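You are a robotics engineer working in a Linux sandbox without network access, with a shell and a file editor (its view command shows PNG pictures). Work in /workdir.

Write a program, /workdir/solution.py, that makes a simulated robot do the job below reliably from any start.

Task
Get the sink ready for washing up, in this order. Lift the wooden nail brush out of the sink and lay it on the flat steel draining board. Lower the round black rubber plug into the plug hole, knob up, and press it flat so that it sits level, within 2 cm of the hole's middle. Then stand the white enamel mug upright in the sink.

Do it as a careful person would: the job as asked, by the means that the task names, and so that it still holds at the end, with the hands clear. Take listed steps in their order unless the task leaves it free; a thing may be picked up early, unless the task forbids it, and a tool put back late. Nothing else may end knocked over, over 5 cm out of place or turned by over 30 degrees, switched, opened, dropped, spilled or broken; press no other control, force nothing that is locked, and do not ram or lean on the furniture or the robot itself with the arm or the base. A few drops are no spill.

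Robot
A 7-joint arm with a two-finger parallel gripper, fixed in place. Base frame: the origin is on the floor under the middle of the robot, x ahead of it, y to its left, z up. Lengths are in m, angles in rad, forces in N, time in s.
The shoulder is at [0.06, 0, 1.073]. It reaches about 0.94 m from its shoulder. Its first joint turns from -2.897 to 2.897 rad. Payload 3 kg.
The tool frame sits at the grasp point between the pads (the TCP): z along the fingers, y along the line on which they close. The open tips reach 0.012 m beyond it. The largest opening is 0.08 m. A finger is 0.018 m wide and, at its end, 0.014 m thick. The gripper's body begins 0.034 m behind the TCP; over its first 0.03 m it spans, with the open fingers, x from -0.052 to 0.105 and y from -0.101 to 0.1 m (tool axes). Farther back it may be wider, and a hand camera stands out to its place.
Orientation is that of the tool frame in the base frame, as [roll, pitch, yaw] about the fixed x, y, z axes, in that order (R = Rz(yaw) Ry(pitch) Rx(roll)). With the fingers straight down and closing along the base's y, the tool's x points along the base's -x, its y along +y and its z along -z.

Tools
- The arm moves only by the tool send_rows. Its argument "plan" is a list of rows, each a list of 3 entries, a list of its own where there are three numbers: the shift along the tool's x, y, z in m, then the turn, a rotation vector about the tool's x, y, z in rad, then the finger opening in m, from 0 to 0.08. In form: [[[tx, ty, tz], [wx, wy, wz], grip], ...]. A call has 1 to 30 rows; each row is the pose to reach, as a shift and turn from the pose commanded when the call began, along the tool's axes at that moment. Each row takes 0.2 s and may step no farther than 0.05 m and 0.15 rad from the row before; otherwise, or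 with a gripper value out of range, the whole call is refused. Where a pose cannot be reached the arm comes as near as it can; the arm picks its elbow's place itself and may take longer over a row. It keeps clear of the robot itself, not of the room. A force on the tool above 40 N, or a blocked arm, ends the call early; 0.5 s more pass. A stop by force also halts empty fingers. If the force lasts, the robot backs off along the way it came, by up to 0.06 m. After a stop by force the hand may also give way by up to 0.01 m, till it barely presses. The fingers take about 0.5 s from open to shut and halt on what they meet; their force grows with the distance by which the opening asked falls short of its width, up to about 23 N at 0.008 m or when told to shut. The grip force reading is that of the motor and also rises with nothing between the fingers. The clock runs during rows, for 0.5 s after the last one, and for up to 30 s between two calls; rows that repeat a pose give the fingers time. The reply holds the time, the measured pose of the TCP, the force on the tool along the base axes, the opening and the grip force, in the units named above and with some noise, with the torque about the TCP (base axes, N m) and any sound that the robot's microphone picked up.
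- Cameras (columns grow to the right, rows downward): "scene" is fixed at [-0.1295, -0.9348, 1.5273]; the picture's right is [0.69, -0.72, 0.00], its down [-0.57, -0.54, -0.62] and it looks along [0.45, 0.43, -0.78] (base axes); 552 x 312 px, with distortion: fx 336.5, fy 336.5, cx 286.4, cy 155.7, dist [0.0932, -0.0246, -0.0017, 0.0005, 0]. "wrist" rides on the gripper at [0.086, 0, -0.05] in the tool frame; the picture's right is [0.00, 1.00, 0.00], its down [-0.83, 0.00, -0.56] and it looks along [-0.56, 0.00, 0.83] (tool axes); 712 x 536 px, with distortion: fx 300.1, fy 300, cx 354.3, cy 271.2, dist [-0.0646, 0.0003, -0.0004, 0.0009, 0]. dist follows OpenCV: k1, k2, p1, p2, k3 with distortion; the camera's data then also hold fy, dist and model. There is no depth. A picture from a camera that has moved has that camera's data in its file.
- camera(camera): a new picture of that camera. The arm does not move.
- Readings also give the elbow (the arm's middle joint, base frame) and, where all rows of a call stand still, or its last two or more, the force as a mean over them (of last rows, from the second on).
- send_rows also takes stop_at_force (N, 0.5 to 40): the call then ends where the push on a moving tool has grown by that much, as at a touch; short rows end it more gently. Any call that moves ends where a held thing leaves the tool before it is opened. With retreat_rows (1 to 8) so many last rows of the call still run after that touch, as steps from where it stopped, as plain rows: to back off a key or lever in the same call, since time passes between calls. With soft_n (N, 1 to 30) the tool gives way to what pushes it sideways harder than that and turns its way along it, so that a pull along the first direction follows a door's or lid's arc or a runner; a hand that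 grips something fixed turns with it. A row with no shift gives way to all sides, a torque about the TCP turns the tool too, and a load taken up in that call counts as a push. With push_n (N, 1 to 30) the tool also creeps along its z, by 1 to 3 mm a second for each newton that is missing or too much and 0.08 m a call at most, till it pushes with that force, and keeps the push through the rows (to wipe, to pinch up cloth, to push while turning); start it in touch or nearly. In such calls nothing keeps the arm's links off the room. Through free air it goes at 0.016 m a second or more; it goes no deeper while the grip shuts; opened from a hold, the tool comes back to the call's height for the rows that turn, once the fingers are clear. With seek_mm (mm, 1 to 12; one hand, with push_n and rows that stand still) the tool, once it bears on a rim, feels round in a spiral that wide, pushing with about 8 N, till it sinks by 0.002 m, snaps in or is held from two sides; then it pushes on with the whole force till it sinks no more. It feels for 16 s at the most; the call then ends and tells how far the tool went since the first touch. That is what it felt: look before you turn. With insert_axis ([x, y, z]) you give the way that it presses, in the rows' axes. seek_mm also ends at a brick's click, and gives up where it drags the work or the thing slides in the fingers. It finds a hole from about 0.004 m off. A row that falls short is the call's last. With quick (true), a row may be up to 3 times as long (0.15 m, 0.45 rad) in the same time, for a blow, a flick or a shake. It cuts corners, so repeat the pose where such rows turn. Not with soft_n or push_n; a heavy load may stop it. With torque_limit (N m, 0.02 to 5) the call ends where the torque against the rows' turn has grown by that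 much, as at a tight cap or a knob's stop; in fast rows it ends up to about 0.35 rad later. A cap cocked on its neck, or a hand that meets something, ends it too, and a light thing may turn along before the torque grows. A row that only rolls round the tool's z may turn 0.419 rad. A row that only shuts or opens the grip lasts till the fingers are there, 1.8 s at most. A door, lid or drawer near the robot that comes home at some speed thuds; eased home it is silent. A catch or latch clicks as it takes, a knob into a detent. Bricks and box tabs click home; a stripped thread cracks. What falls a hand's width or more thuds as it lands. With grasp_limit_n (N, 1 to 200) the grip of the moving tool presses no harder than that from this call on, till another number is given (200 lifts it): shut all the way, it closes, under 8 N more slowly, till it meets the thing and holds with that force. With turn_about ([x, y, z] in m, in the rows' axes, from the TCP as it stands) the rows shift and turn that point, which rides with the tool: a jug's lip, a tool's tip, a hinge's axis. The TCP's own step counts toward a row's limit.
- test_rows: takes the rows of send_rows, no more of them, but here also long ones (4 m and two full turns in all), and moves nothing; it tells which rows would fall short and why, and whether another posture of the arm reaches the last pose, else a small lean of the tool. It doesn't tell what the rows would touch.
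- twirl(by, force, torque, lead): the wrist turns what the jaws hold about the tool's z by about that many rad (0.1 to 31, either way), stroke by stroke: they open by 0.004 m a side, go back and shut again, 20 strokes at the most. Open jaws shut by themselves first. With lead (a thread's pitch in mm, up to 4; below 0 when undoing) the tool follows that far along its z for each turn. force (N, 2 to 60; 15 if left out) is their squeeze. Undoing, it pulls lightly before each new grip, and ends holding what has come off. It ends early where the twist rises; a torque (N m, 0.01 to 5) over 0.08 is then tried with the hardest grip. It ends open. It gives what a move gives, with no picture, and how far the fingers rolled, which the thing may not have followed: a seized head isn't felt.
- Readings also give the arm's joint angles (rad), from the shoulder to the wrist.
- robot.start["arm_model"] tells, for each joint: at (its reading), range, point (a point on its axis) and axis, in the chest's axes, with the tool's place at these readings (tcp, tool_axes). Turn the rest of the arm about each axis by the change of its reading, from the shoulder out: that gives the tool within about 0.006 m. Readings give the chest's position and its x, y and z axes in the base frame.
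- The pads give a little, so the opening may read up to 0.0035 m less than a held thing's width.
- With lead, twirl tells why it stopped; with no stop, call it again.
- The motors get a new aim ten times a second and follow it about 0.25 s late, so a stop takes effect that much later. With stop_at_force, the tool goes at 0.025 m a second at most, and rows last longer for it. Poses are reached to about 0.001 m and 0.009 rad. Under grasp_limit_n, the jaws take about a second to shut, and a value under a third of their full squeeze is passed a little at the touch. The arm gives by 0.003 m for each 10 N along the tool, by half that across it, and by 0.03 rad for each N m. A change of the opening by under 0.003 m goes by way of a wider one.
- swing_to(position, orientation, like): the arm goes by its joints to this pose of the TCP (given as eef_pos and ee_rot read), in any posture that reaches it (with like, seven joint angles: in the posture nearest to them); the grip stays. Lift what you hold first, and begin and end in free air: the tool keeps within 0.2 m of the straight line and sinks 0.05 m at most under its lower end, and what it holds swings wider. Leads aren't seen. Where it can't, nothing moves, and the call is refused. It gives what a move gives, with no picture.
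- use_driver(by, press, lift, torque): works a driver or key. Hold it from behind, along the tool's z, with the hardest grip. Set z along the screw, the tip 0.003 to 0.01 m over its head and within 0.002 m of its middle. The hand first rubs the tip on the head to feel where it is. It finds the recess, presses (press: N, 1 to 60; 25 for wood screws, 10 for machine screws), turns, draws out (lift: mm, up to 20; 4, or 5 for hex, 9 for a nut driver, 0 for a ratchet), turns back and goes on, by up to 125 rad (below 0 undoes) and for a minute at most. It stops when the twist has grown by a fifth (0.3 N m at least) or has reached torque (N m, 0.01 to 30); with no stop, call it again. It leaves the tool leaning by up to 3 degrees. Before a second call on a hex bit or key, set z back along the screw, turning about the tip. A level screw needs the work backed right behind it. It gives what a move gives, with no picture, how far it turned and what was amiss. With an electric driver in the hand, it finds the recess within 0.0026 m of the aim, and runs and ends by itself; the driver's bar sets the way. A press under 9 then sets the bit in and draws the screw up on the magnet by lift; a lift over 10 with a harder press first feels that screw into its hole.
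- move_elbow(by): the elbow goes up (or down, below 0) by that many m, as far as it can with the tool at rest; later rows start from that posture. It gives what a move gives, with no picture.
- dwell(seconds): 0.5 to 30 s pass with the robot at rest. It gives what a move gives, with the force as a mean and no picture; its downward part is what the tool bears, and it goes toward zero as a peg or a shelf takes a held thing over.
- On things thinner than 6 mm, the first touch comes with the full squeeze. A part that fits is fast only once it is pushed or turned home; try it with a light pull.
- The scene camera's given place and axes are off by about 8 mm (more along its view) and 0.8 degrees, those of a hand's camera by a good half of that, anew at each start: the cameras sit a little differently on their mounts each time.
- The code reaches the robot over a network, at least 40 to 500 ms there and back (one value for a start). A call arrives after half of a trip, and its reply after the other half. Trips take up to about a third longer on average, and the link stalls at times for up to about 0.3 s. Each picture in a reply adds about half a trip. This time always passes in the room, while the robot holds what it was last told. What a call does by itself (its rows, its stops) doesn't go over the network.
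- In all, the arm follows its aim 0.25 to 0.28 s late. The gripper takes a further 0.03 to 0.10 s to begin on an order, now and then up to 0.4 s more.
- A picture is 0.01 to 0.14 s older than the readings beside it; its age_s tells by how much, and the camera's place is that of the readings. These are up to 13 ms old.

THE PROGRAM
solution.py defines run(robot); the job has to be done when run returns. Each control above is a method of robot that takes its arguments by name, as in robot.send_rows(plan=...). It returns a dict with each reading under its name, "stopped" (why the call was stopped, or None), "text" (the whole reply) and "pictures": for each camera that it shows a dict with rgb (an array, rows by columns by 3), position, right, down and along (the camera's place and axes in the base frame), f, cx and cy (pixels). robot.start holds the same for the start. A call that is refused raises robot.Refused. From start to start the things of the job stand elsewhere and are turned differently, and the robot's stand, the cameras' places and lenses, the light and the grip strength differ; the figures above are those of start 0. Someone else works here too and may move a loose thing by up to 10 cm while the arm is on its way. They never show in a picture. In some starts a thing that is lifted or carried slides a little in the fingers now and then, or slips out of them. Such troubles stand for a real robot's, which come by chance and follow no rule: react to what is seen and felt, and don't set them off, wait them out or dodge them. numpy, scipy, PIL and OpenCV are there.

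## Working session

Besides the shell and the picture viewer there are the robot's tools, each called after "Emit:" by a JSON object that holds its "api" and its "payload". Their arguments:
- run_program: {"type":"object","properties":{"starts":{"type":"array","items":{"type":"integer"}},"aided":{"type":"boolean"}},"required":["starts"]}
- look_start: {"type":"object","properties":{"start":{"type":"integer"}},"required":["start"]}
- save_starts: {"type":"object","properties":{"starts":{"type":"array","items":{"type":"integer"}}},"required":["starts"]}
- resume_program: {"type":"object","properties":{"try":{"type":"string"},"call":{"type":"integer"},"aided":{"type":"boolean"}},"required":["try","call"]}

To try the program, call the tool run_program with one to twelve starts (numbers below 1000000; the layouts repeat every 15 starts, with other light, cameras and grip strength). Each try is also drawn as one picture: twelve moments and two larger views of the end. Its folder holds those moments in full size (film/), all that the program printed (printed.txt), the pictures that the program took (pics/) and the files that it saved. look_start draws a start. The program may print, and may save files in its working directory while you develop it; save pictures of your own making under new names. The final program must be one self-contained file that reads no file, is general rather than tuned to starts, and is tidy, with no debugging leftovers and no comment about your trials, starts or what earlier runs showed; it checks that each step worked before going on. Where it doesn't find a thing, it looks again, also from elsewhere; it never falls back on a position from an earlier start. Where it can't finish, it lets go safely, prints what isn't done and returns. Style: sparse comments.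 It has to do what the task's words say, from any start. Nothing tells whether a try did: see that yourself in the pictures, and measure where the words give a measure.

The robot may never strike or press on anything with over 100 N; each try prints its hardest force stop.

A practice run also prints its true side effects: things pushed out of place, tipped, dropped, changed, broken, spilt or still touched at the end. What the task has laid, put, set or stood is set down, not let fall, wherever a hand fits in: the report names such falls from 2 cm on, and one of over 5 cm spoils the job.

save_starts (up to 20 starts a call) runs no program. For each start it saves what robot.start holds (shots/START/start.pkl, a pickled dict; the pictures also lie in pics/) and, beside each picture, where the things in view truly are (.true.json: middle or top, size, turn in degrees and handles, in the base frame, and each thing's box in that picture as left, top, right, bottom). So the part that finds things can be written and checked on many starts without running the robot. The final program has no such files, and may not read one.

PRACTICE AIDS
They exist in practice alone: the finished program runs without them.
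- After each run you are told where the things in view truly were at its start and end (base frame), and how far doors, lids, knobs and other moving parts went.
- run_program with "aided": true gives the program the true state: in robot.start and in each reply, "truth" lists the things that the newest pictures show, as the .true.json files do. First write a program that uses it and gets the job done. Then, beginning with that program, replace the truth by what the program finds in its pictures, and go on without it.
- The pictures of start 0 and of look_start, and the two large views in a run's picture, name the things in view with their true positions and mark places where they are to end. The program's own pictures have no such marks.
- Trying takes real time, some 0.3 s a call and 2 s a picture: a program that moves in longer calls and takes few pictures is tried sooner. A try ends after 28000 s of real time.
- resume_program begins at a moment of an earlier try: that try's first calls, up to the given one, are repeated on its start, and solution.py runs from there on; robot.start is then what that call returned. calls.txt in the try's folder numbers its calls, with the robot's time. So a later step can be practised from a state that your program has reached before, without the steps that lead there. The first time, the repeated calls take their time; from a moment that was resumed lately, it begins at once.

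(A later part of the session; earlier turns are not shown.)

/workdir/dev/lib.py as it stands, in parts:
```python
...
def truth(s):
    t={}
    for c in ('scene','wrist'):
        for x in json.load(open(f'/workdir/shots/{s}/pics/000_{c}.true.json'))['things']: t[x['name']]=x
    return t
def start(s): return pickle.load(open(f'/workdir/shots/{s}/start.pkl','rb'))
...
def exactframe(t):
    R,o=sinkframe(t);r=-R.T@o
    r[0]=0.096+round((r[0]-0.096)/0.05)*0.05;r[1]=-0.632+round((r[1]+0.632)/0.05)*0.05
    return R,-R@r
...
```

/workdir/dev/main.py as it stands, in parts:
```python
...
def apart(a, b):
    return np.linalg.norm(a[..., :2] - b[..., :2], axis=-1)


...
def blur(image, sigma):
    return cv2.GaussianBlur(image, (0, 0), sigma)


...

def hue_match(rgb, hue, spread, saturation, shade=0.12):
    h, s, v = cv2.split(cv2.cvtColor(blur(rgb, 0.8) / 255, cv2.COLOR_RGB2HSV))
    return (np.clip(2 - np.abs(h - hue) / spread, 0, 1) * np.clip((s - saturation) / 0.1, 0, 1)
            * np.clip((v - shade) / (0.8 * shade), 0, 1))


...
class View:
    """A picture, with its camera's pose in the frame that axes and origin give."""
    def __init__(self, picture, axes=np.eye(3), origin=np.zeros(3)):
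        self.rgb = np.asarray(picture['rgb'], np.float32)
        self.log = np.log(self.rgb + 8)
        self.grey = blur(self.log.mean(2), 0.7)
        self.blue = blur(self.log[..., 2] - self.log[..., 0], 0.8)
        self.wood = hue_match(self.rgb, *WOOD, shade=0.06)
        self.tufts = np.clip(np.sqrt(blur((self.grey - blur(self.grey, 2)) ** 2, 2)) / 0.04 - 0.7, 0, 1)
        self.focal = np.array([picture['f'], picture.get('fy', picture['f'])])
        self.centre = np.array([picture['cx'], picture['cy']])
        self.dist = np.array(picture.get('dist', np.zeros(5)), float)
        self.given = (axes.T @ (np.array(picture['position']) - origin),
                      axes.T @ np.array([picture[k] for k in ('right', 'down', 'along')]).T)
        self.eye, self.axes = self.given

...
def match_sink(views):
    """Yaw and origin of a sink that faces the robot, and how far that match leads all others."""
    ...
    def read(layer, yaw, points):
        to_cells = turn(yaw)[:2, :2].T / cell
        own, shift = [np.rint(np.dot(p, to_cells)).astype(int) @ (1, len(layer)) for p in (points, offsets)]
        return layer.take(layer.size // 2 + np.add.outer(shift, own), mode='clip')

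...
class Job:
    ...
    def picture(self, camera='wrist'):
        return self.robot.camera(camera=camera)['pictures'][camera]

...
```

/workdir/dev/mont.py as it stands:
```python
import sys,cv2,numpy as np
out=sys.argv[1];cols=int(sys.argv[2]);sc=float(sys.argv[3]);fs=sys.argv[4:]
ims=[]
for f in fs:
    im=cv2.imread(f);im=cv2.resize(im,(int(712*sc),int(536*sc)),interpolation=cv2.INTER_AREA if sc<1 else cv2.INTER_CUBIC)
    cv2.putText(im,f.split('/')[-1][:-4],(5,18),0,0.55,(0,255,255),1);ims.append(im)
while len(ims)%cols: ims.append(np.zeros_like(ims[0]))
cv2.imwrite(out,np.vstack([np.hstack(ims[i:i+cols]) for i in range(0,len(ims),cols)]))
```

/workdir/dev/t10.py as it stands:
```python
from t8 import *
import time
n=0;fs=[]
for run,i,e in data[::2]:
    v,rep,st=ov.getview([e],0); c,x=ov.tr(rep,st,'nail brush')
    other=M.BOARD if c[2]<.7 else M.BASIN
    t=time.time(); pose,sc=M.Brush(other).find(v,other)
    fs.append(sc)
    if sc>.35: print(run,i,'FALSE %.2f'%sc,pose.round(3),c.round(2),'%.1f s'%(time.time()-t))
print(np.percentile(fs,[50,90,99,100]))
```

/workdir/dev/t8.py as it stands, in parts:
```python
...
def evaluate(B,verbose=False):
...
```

Emit:
{"api": "save_starts", "payload": {"starts": [2060,2061,2062,2063,2064,2065,2066,2067,2068,2069,2070,2071,2072,2073,2074,2075,2076,2077,2078,2079]}}

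```text
shots/2060: start.pkl, pics/000_scene.true.json, pics/000_wrist.true.json
shots/2061: start.pkl, pics/000_scene.true.json, pics/000_wrist.true.json
shots/2062: start.pkl, pics/000_scene.true.json, pics/000_wrist.true.json
shots/2063: start.pkl, pics/000_scene.true.json, pics/000_wrist.true.json
shots/2064: start.pkl, pics/000_scene.true.json, pics/000_wrist.true.json
shots/2065: start.pkl, pics/000_scene.true.json, pics/000_wrist.true.json
shots/2066: start.pkl, pics/000_scene.true.json, pics/000_wrist.true.json
shots/2067: start.pkl, pics/000_scene.true.json, pics/000_wrist.true.json
shots/2068: start.pkl, pics/000_scene.true.json, pics/000_wrist.true.json
shots/2069: start.pkl, pics/000_scene.true.json, pics/000_wrist.true.json
shots/2070: start.pkl, pics/000_scene.true.json, pics/000_wrist.true.json
shots/2071: start.pkl, pics/000_scene.true.json, pics/000_wrist.true.json
shots/2072: start.pkl, pics/000_scene.true.json, pics/000_wrist.true.json
shots/2073: start.pkl, pics/000_scene.true.json, pics/000_wrist.true.json
shots/2074: start.pkl, pics/000_scene.true.json, pics/000_wrist.true.json
shots/2075: start.pkl, pics/000_scene.true.json, pics/000_wrist.true.json
shots/2076: start.pkl, pics/000_scene.true.json, pics/000_wrist.true.json
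shots/2077: start.pkl, pics/000_scene.true.json, pics/000_wrist.true.json
shots/2078: start.pkl, pics/000_scene.true.json, pics/000_wrist.true.json
shots/2079: start.pkl, pics/000_scene.true.json, pics/000_wrist.true.json
```

Emit:
{"api": "save_starts", "payload": {"starts": [2080,2081,2082,2083,2084,2085,2086,2087,2088,2089,2090,2091,2092,2093,2094,2095,2096,2097,2098,2099]}}

```text
shots/2080: start.pkl, pics/000_scene.true.json, pics/000_wrist.true.json
shots/2081: start.pkl, pics/000_scene.true.json, pics/000_wrist.true.json
shots/2082: start.pkl, pics/000_scene.true.json, pics/000_wrist.true.json
shots/2083: start.pkl, pics/000_scene.true.json, pics/000_wrist.true.json
shots/2084: start.pkl, pics/000_scene.true.json, pics/000_wrist.true.json
shots/2085: start.pkl, pics/000_scene.true.json, pics/000_wrist.true.json
shots/2086: start.pkl, pics/000_scene.true.json, pics/000_wrist.true.json
shots/2087: start.pkl, pics/000_scene.true.json, pics/000_wrist.true.json
shots/2088: start.pkl, pics/000_scene.true.json, pics/000_wrist.true.json
shots/2089: start.pkl, pics/000_scene.true.json, pics/000_wrist.true.json
shots/2090: start.pkl, pics/000_scene.true.json, pics/000_wrist.true.json
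shots/2091: start.pkl, pics/000_scene.true.json, pics/000_wrist.true.json
shots/2092: start.pkl, pics/000_scene.true.json, pics/000_wrist.true.json
shots/2093: start.pkl, pics/000_scene.true.json, pics/000_wrist.true.json
shots/2094: start.pkl, pics/000_scene.true.json, pics/000_wrist.true.json
shots/2095: start.pkl, pics/000_scene.true.json, pics/000_wrist.true.json
shots/2096: start.pkl, pics/000_scene.true.json, pics/000_wrist.true.json
shots/2097: start.pkl, pics/000_scene.true.json, pics/000_wrist.true.json
shots/2098: start.pkl, pics/000_scene.true.json, pics/000_wrist.true.json
shots/2099: start.pkl, pics/000_scene.true.json, pics/000_wrist.true.json
```

Emit:
{"api": "save_starts", "payload": {"starts": [2100,2101,2102,2103,2104,2105,2106,2107,2108,2109,2110,2111,2112,2113,2114,2115,2116,2117,2118,2119]}}

```text
shots/2100: start.pkl, pics/000_scene.true.json, pics/000_wrist.true.json
shots/2101: start.pkl, pics/000_scene.true.json, pics/000_wrist.true.json
shots/2102: start.pkl, pics/000_scene.true.json, pics/000_wrist.true.json
shots/2103: start.pkl, pics/000_scene.true.json, pics/000_wrist.true.json
shots/2104: start.pkl, pics/000_scene.true.json, pics/000_wrist.true.json
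shots/2105: start.pkl, pics/000_scene.true.json, pics/000_wrist.true.json
shots/2106: start.pkl, pics/000_scene.true.json, pics/000_wrist.true.json
shots/2107: start.pkl, pics/000_scene.true.json, pics/000_wrist.true.json
shots/2108: start.pkl, pics/000_scene.true.json, pics/000_wrist.true.json
shots/2109: start.pkl, pics/000_scene.true.json, pics/000_wrist.true.json
shots/2110: start.pkl, pics/000_scene.true.json, pics/000_wrist.true.json
shots/2111: start.pkl, pics/000_scene.true.json, pics/000_wrist.true.json
shots/2112: start.pkl, pics/000_scene.true.json, pics/000_wrist.true.json
shots/2113: start.pkl, pics/000_scene.true.json, pics/000_wrist.true.json
shots/2114: start.pkl, pics/000_scene.true.json, pics/000_wrist.true.json
shots/2115: start.pkl, pics/000_scene.true.json, pics/000_wrist.true.json
shots/2116: start.pkl, pics/000_scene.true.json, pics/000_wrist.true.json
shots/2117: start.pkl, pics/000_scene.true.json, pics/000_wrist.true.json
shots/2118: start.pkl, pics/000_scene.true.json, pics/000_wrist.true.json
shots/2119: start.pkl, pics/000_scene.true.json, pics/000_wrist.true.json
```

Emit:
{"api": "save_starts", "payload": {"starts": [2120,2121,2122,2123,2124,2125,2126,2127,2128,2129,2130,2131,2132,2133,2134,2135,2136,2137,2138,2139]}}

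```text
shots/2120: start.pkl, pics/000_scene.true.json, pics/000_wrist.true.json
shots/2121: start.pkl, pics/000_scene.true.json, pics/000_wrist.true.json
shots/2122: start.pkl, pics/000_scene.true.json, pics/000_wrist.true.json
shots/2123: start.pkl, pics/000_scene.true.json, pics/000_wrist.true.json
shots/2124: start.pkl, pics/000_scene.true.json, pics/000_wrist.true.json
shots/2125: start.pkl, pics/000_scene.true.json, pics/000_wrist.true.json
shots/2126: start.pkl, pics/000_scene.true.json, pics/000_wrist.true.json
shots/2127: start.pkl, pics/000_scene.true.json, pics/000_wrist.true.json
shots/2128: start.pkl, pics/000_scene.true.json, pics/000_wrist.true.json
shots/2129: start.pkl, pics/000_scene.true.json, pics/000_wrist.true.json
shots/2130: start.pkl, pics/000_scene.true.json, pics/000_wrist.true.json
shots/2131: start.pkl, pics/000_scene.true.json, pics/000_wrist.true.json
shots/2132: start.pkl, pics/000_scene.true.json, pics/000_wrist.true.json
shots/2133: start.pkl, pics/000_scene.true.json, pics/000_wrist.true.json
shots/2134: start.pkl, pics/000_scene.true.json, pics/000_wrist.true.json
shots/2135: start.pkl, pics/000_scene.true.json, pics/000_wrist.true.json
shots/2136: start.pkl, pics/000_scene.true.json, pics/000_wrist.true.json
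shots/2137: start.pkl, pics/000_scene.true.json, pics/000_wrist.true.json
shots/2138: start.pkl, pics/000_scene.true.json, pics/000_wrist.true.json
shots/2139: start.pkl, pics/000_scene.true.json, pics/000_wrist.true.json
```

Emit:
{"api": "save_starts", "payload": {"starts": [2140,2141,2142,2143,2144,2145,2146,2147,2148,2149,2150,2151,2152,2153,2154,2155,2156,2157,2158,2159]}}

```text
shots/2140: start.pkl, pics/000_scene.true.json, pics/000_wrist.true.json
shots/2141: start.pkl, pics/000_scene.true.json, pics/000_wrist.true.json
shots/2142: start.pkl, pics/000_scene.true.json, pics/000_wrist.true.json
shots/2143: start.pkl, pics/000_scene.true.json, pics/000_wrist.true.json
shots/2144: start.pkl, pics/000_scene.true.json, pics/000_wrist.true.json
shots/2145: start.pkl, pics/000_scene.true.json, pics/000_wrist.true.json
shots/2146: start.pkl, pics/000_scene.true.json, pics/000_wrist.true.json
shots/2147: start.pkl, pics/000_scene.true.json, pics/000_wrist.true.json
shots/2148: start.pkl, pics/000_scene.true.json, pics/000_wrist.true.json
shots/2149: start.pkl, pics/000_scene.true.json, pics/000_wrist.true.json
shots/2150: start.pkl, pics/000_scene.true.json, pics/000_wrist.true.json
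shots/2151: start.pkl, pics/000_scene.true.json, pics/000_wrist.true.json
shots/2152: start.pkl, pics/000_scene.true.json, pics/000_wrist.true.json
shots/2153: start.pkl, pics/000_scene.true.json, pics/000_wrist.true.json
shots/2154: start.pkl, pics/000_scene.true.json, pics/000_wrist.true.json
shots/2155: start.pkl, pics/000_scene.true.json, pics/000_wrist.true.json
shots/2156: start.pkl, pics/000_scene.true.json, pics/000_wrist.true.json
shots/2157: start.pkl, pics/000_scene.true.json, pics/000_wrist.true.json
shots/2158: start.pkl, pics/000_scene.true.json, pics/000_wrist.true.json
shots/2159: start.pkl, pics/000_scene.true.json, pics/000_wrist.true.json
```

Emit:
{"api": "save_starts", "payload": {"starts": [2160,2161,2162,2163,2164,2165,2166,2167,2168,2169,2170,2171,2172,2173,2174,2175,2176,2177,2178,2179]}}

```text
shots/2160: start.pkl, pics/000_scene.true.json, pics/000_wrist.true.json
shots/2161: start.pkl, pics/000_scene.true.json, pics/000_wrist.true.json
shots/2162: start.pkl, pics/000_scene.true.json, pics/000_wrist.true.json
shots/2163: start.pkl, pics/000_scene.true.json, pics/000_wrist.true.json
shots/2164: start.pkl, pics/000_scene.true.json, pics/000_wrist.true.json
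shots/2165: start.pkl, pics/000_scene.true.json, pics/000_wrist.true.json
shots/2166: start.pkl, pics/000_scene.true.json, pics/000_wrist.true.json
shots/2167: start.pkl, pics/000_scene.true.json, pics/000_wrist.true.json
shots/2168: start.pkl, pics/000_scene.true.json, pics/000_wrist.true.json
shots/2169: start.pkl, pics/000_scene.true.json, pics/000_wrist.true.json
shots/2170: start.pkl, pics/000_scene.true.json, pics/000_wrist.true.json
shots/2171: start.pkl, pics/000_scene.true.json, pics/000_wrist.true.json
shots/2172: start.pkl, pics/000_scene.true.json, pics/000_wrist.true.json
shots/2173: start.pkl, pics/000_scene.true.json, pics/000_wrist.true.json
shots/2174: start.pkl, pics/000_scene.true.json, pics/000_wrist.true.json
shots/2175: start.pkl, pics/000_scene.true.json, pics/000_wrist.true.json
shots/2176: start.pkl, pics/000_scene.true.json, pics/000_wrist.true.json
shots/2177: start.pkl, pics/000_scene.true.json, pics/000_wrist.true.json
shots/2178: start.pkl, pics/000_scene.true.json, pics/000_wrist.true.json
shots/2179: start.pkl, pics/000_scene.true.json, pics/000_wrist.true.json
```

Emit:
{"api": "save_starts", "payload": {"starts": [2180,2181,2182,2183,2184,2185,2186,2187,2188,2189,2190,2191,2192,2193,2194,2195,2196,2197,2198,110]}}

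```text
shots/2180: start.pkl, pics/000_scene.true.json, pics/000_wrist.true.json
shots/2181: start.pkl, pics/000_scene.true.json, pics/000_wrist.true.json
shots/2182: start.pkl, pics/000_scene.true.json, pics/000_wrist.true.json
shots/2183: start.pkl, pics/000_scene.true.json, pics/000_wrist.true.json
shots/2184: start.pkl, pics/000_scene.true.json, pics/000_wrist.true.json
shots/2185: start.pkl, pics/000_scene.true.json, pics/000_wrist.true.json
shots/2186: start.pkl, pics/000_scene.true.json, pics/000_wrist.true.json
shots/2187: start.pkl, pics/000_scene.true.json, pics/000_wrist.true.json
shots/2188: start.pkl, pics/000_scene.true.json, pics/000_wrist.true.json
shots/2189: start.pkl, pics/000_scene.true.json, pics/000_wrist.true.json
shots/2190: start.pkl, pics/000_scene.true.json, pics/000_wrist.true.json
shots/2191: start.pkl, pics/000_scene.true.json, pics/000_wrist.true.json
shots/2192: start.pkl, pics/000_scene.true.json, pics/000_wrist.true.json
shots/2193: start.pkl, pics/000_scene.true.json, pics/000_wrist.true.json
shots/2194: start.pkl, pics/000_scene.true.json, pics/000_wrist.true.json
shots/2195: start.pkl, pics/000_scene.true.json, pics/000_wrist.true.json
shots/2196: start.pkl, pics/000_scene.true.json, pics/000_wrist.true.json
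shots/2197: start.pkl, pics/000_scene.true.json, pics/000_wrist.true.json
shots/2198: start.pkl, pics/000_scene.true.json, pics/000_wrist.true.json
shots/110: start.pkl, pics/000_scene.true.json, pics/000_wrist.true.json
```

```bash
cd /workdir/dev && cat > t18.py <<'E'
import sys,os,pickle,numpy as np,cv2
sys.path.insert(0,'/workdir/dev')
import lib, main as M
np.set_printoptions(suppress=True,linewidth=200)
rows={}
for s in sorted(map(int,os.listdir('/workdir/shots'))):
    st=lib.start(s); im=np.float32(st['pictures']['wrist']['rgb']); h,w=im.shape[:2]
    L=np.log(M.blur(im,1.5)+4); ch=np.median((L-L.mean(2,keepdims=True)).reshape(-1,3),0)
    body=np.median(im[-10:-2,int(.4*w):int(.6*w)].reshape(-1,3),0)
    g=im.mean(2); hp=g-M.blur(g,1.5)
    noise=np.median(np.abs(hp[-14:-3,int(.4*w):int(.6*w)]))*1.48
    gx=np.hypot(cv2.Sobel(M.blur(g,.5),-1,1,0),cv2.Sobel(M.blur(g,.5),-1,0,1)); g2=M.blur(g,2); gy=np.hypot(cv2.Sobel(g2,-1,1,0),cv2.Sobel(g2,-1,0,1))
    sl=np.s_[int(.72*h):int(.92*h)]
    sharp=np.percentile(gx[sl],99.3)/np.percentile(gy[sl],99.3)
    rows[s]=(ch[2]-ch[0],ch[1],np.median(g),body.mean(),(im.max(2)>250).mean(),noise,sharp,w,st['pictures']['wrist']['f'])
S=np.array(list(rows)); A=np.array(list(rows.values()))
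for k,n in enumerate('blue green median body clipped noise sharp w f'.split()):
    o=np.argsort(A[:,k])
    print(n,np.percentile(A[:,k],[0,5,50,95,100]).round(2),'low',S[o[:5]],A[o[:5],k].round(2),'high',S[o[::-1][:5]],A[o[::-1][:5],k].round(2))
print(np.round(rows[110],2))
E
python t18.py
```

```text
blue [-0.22 -0.16 -0.07  0.03  0.24] low [2051   32 2118 2108 2119] [-0.22 -0.21 -0.2  -0.19 -0.19] high [ 110 2104   39 2063 2143] [0.24 0.1  0.06 0.05 0.04]
green [-0.02 -0.01  0.01  0.02  0.03] low [2118 2110 2101 2094 2189] [-0.02 -0.02 -0.01 -0.01 -0.01] high [2184   13 2126   10 2141] [0.03 0.02 0.02 0.02 0.02]
median [40.33 49.97 63.33 81.   86.33] low [2078 2061 2029   23 2099] [40.33 43.   43.67 44.   46.33] high [2071 2082 2177 2056 2070] [86.33 86.   85.67 85.   84.  ]
body [ 22.    45.55 163.   230.7  248.  ] low [2099 2195 2051 2020 2095] [22.   25.33 26.   26.33 27.67] high [2044 2050 2018 2082   11] [248.   246.33 245.   242.33 241.67]
clipped [0.   0.   0.   0.05 0.09] low [ 5  6  4 14 20] [0. 0. 0. 0. 0.] high [2044 2050 2143 2042 2194] [0.09 0.08 0.07 0.07 0.07]
noise [ 0.58  0.63  1.35  6.16 10.79] low [2170 2032 2087   35 2152] [0.58 0.6  0.61 0.61 0.61] high [2012   10   30 2134   17] [10.79  8.45  8.44  7.52  7.24]
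sharp [1.58 1.69 1.97 2.26 2.47] low [  28 2030 2009 2150 2087] [1.58 1.61 1.62 1.66 1.67] high [2041 2172 2161 2175 2035] [2.47 2.47 2.44 2.36 2.34]
w [712. 712. 712. 712. 712.] low [0 1 2 3 4] [712. 712. 712. 712. 712.] high [2198 2197 2196 2195 2194] [712. 712. 712. 712. 712.]
f [300.1 300.1 300.1 300.1 300.1] low [0 1 2 3 4] [300.1 300.1 300.1 300.1 300.1] high [2198 2197 2196 2195 2194] [300.1 300.1 300.1 300.1 300.1]
[  0.24   0.01  55.33 180.67   0.02   2.99   1.91 712.   300.1 ]
```

```bash
cd /workdir && for s in 2078 2061 2099 2044 2050 2051 2104 2012 2030; do cp shots/$s/pics/000_wrist.png /tmp/s$s.png; done; python dev/mont.py /tmp/mx.png 3 0.6 /tmp/s2078.png /tmp/s2061.png /tmp/s2099.png /tmp/s2044.png /tmp/s2050.png /tmp/s2051.png /tmp/s2104.png /tmp/s2012.png /tmp/s2030.png
cd dev && cp main.py main_v5.py && python - <<'E'
s=open('main.py').read()
a="""def hue_match(rgb"""
b='''def balanced(rgb):
    """The picture without its colour cast, taking its median colour for grey."""
    smooth = blur(rgb, 1.5)[::3, ::3] + 4
    return rgb / np.median(smooth / smooth.mean(2, keepdims=True), (0, 1))


def hue_match(rgb'''
s=s.replace(a,b,1)
s=s.replace("self.rgb = np.asarray(picture['rgb'], np.float32)","self.rgb = balanced(np.asarray(picture['rgb'], np.float32))")
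open('main.py','w').write(s)
E
cat > t19.py <<'E'
import sys,os,pickle,numpy as np,importlib
sys.path.insert(0,'/workdir/dev')
import lib
M=importlib.import_module(sys.argv[1])
out={}
for s in sorted(map(int,os.listdir('/workdir/shots'))):
    st=lib.start(s)
    try: R,o=lib.exactframe(lib.truth(s))
    except KeyError: continue
    yaw,origin,lead=M.match_sink([M.View(p) for p in st['pictures'].values()])
    out[s]=(lead,M.apart(origin,o),abs(np.degrees(np.angle(np.exp(1j*(yaw-np.arctan2(R[1,0],R[0,0])))))))
pickle.dump(out,open('/tmp/sink_%s.pkl'%sys.argv[1],'wb'))
A=np.array(list(out.values()));S=np.array(list(out))
print(sys.argv[1],len(A),'lead',np.percentile(A[:,0],[0,1,5,50]).round(3),'err',np.percentile(A[:,1],[50,95,100]).round(3),'yaw',np.percentile(A[:,2],[50,95,100]).round(1))
for k in np.argsort(A[:,0])[:6]: print(S[k],A[k].round(3))
E
(OMP_NUM_THREADS=1 python t19.py main > /tmp/a.txt & OMP_NUM_THREADS=1 python t19.py main_v5 > /tmp/b.txt; wait); cat /tmp/a.txt /tmp/b.txt
```

```text
Still running in the background as job /tmp/bash_jobs.1000/def176a84de5 (pid 8661).
```

View /tmp/mx.png

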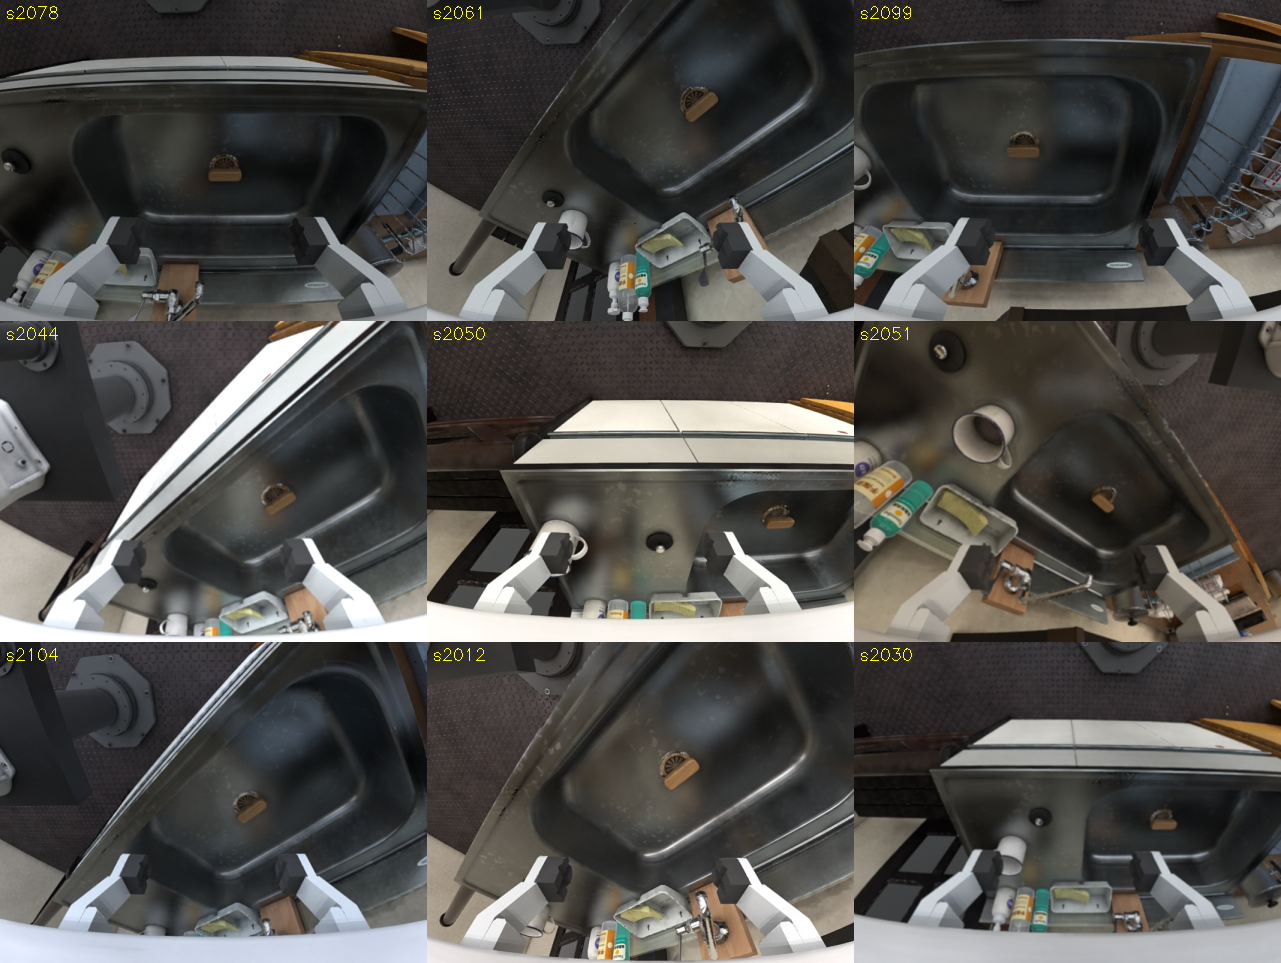

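```bash
cat /tmp/a.txt /tmp/b.txt; ps aux | grep t19 | head
```

```text
agent     8893  0.0  0.0   4320  2672 ?        S    23:50   0:00 grep t19
```

```bash
cat /tmp/a.txt /tmp/b.txt; cd /workdir/dev; cat > t20.py <<'E'
import sys,pickle,numpy as np
import t8, main as M
if len(sys.argv)>1: M.balanced=lambda rgb:rgb
t8.evaluate(M.Brush)
E
(OMP_NUM_THREADS=1 timeout 550 python t20.py > /tmp/c.txt & OMP_NUM_THREADS=1 timeout 550 python t20.py off > /tmp/d.txt; wait); echo; cat /tmp/c.txt; echo off; cat /tmp/d.txt
```

```text
main 239 lead [0.118 0.195 0.276 0.48 ] err [0.011 0.026 0.041] yaw [0.  1.5 3. ]
2164 [0.118 0.021 0.   ]
2101 [0.191 0.011 0.   ]
2102 [0.194 0.012 1.5  ]
2154 [0.197 0.026 1.5  ]
2085 [0.199 0.012 1.5  ]
2117 [0.216 0.011 1.5  ]
main_v5 239 lead [0.168 0.186 0.258 0.472] err [0.011 0.026 0.042] yaw [0.  1.5 3. ]
2164 [0.168 0.021 0.   ]
2151 [0.17  0.031 1.5  ]
2101 [0.185 0.011 0.   ]
2154 [0.187 0.039 1.5  ]
2139 [0.19  0.014 1.5  ]
2117 [0.21  0.011 1.5  ]

0 near 29 err med/p90/max [1.1 2.3 2.5] score min/p10/med [0.73 0.81 0.86] att ok 1.0
0 far 71 err med/p90/max [1.9 3.7 5.9] score min/p10/med [0.61 0.78 0.81] att ok 1.0
1 near 33 err med/p90/max [2.1 4.  7.5] score min/p10/med [0.55 0.65 0.74] att ok 1.0
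1 far 20 err med/p90/max [2.6 7.1 9. ] score min/p10/med [0.64 0.71 0.77] att ok 1.0
2 near 6 err med/p90/max [8.6 9.2 9.4] score min/p10/med [0.67 0.71 0.77] att ok 1.0
2 far 7 err med/p90/max [ 9.6 12.5 15.5] score min/p10/med [0.73 0.75 0.8 ] att ok 0.86
off
0 near 29 err med/p90/max [1.9 3.4 4.7] score min/p10/med [0.7  0.77 0.81] att ok 1.0
0 far 71 err med/p90/max [ 2.   4.4 10.9] score min/p10/med [0.67 0.73 0.8 ] att ok 0.99
1 near 33 err med/p90/max [2.2 4.  7.5] score min/p10/med [0.51 0.6  0.74] att ok 1.0
1 far 20 err med/p90/max [ 3.  11.5 21.7] score min/p10/med [0.62 0.69 0.76] att ok 0.95
2 near 6 err med/p90/max [8.5 9.2 9.2] score min/p10/med [0.77 0.78 0.81] att ok 1.0
2 far 7 err med/p90/max [10.6 12.5 14.4] score min/p10/med [0.73 0.74 0.82] att ok 0.86
```

```bash
cd /workdir/dev && grep -n -A4 "def balanced" main.py && grep -n "balanced(np" main.py && OMP_NUM_THREADS=1 timeout 400 python t10.py | tail -12; cd .. && cat dev/main.py dev/debug.py > solution.py && python -c "import ast;ast.parse(open('solution.py').read())"
```

```text
173:def balanced(rgb):
174-    """The picture without its colour cast, taking its median colour for grey."""
175-    smooth = blur(rgb, 1.5)[::3, ::3] + 4
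176-    return rgb / np.median(smooth / smooth.mean(2, keepdims=True), (0, 1))
177-
210:        self.rgb = balanced(np.asarray(picture['rgb'], np.float32))
010_start40 7 FALSE 0.45 [ 0.322 -0.145  0.794  0.075] [ 0.19 -0.09  0.66] 0.4 s
010_start43 24 FALSE 0.36 [ 0.215  0.084  0.64  -0.481] [0.38 0.02 0.81] 2.1 s
[0.         0.0998343  0.31918693 0.44657183]
```

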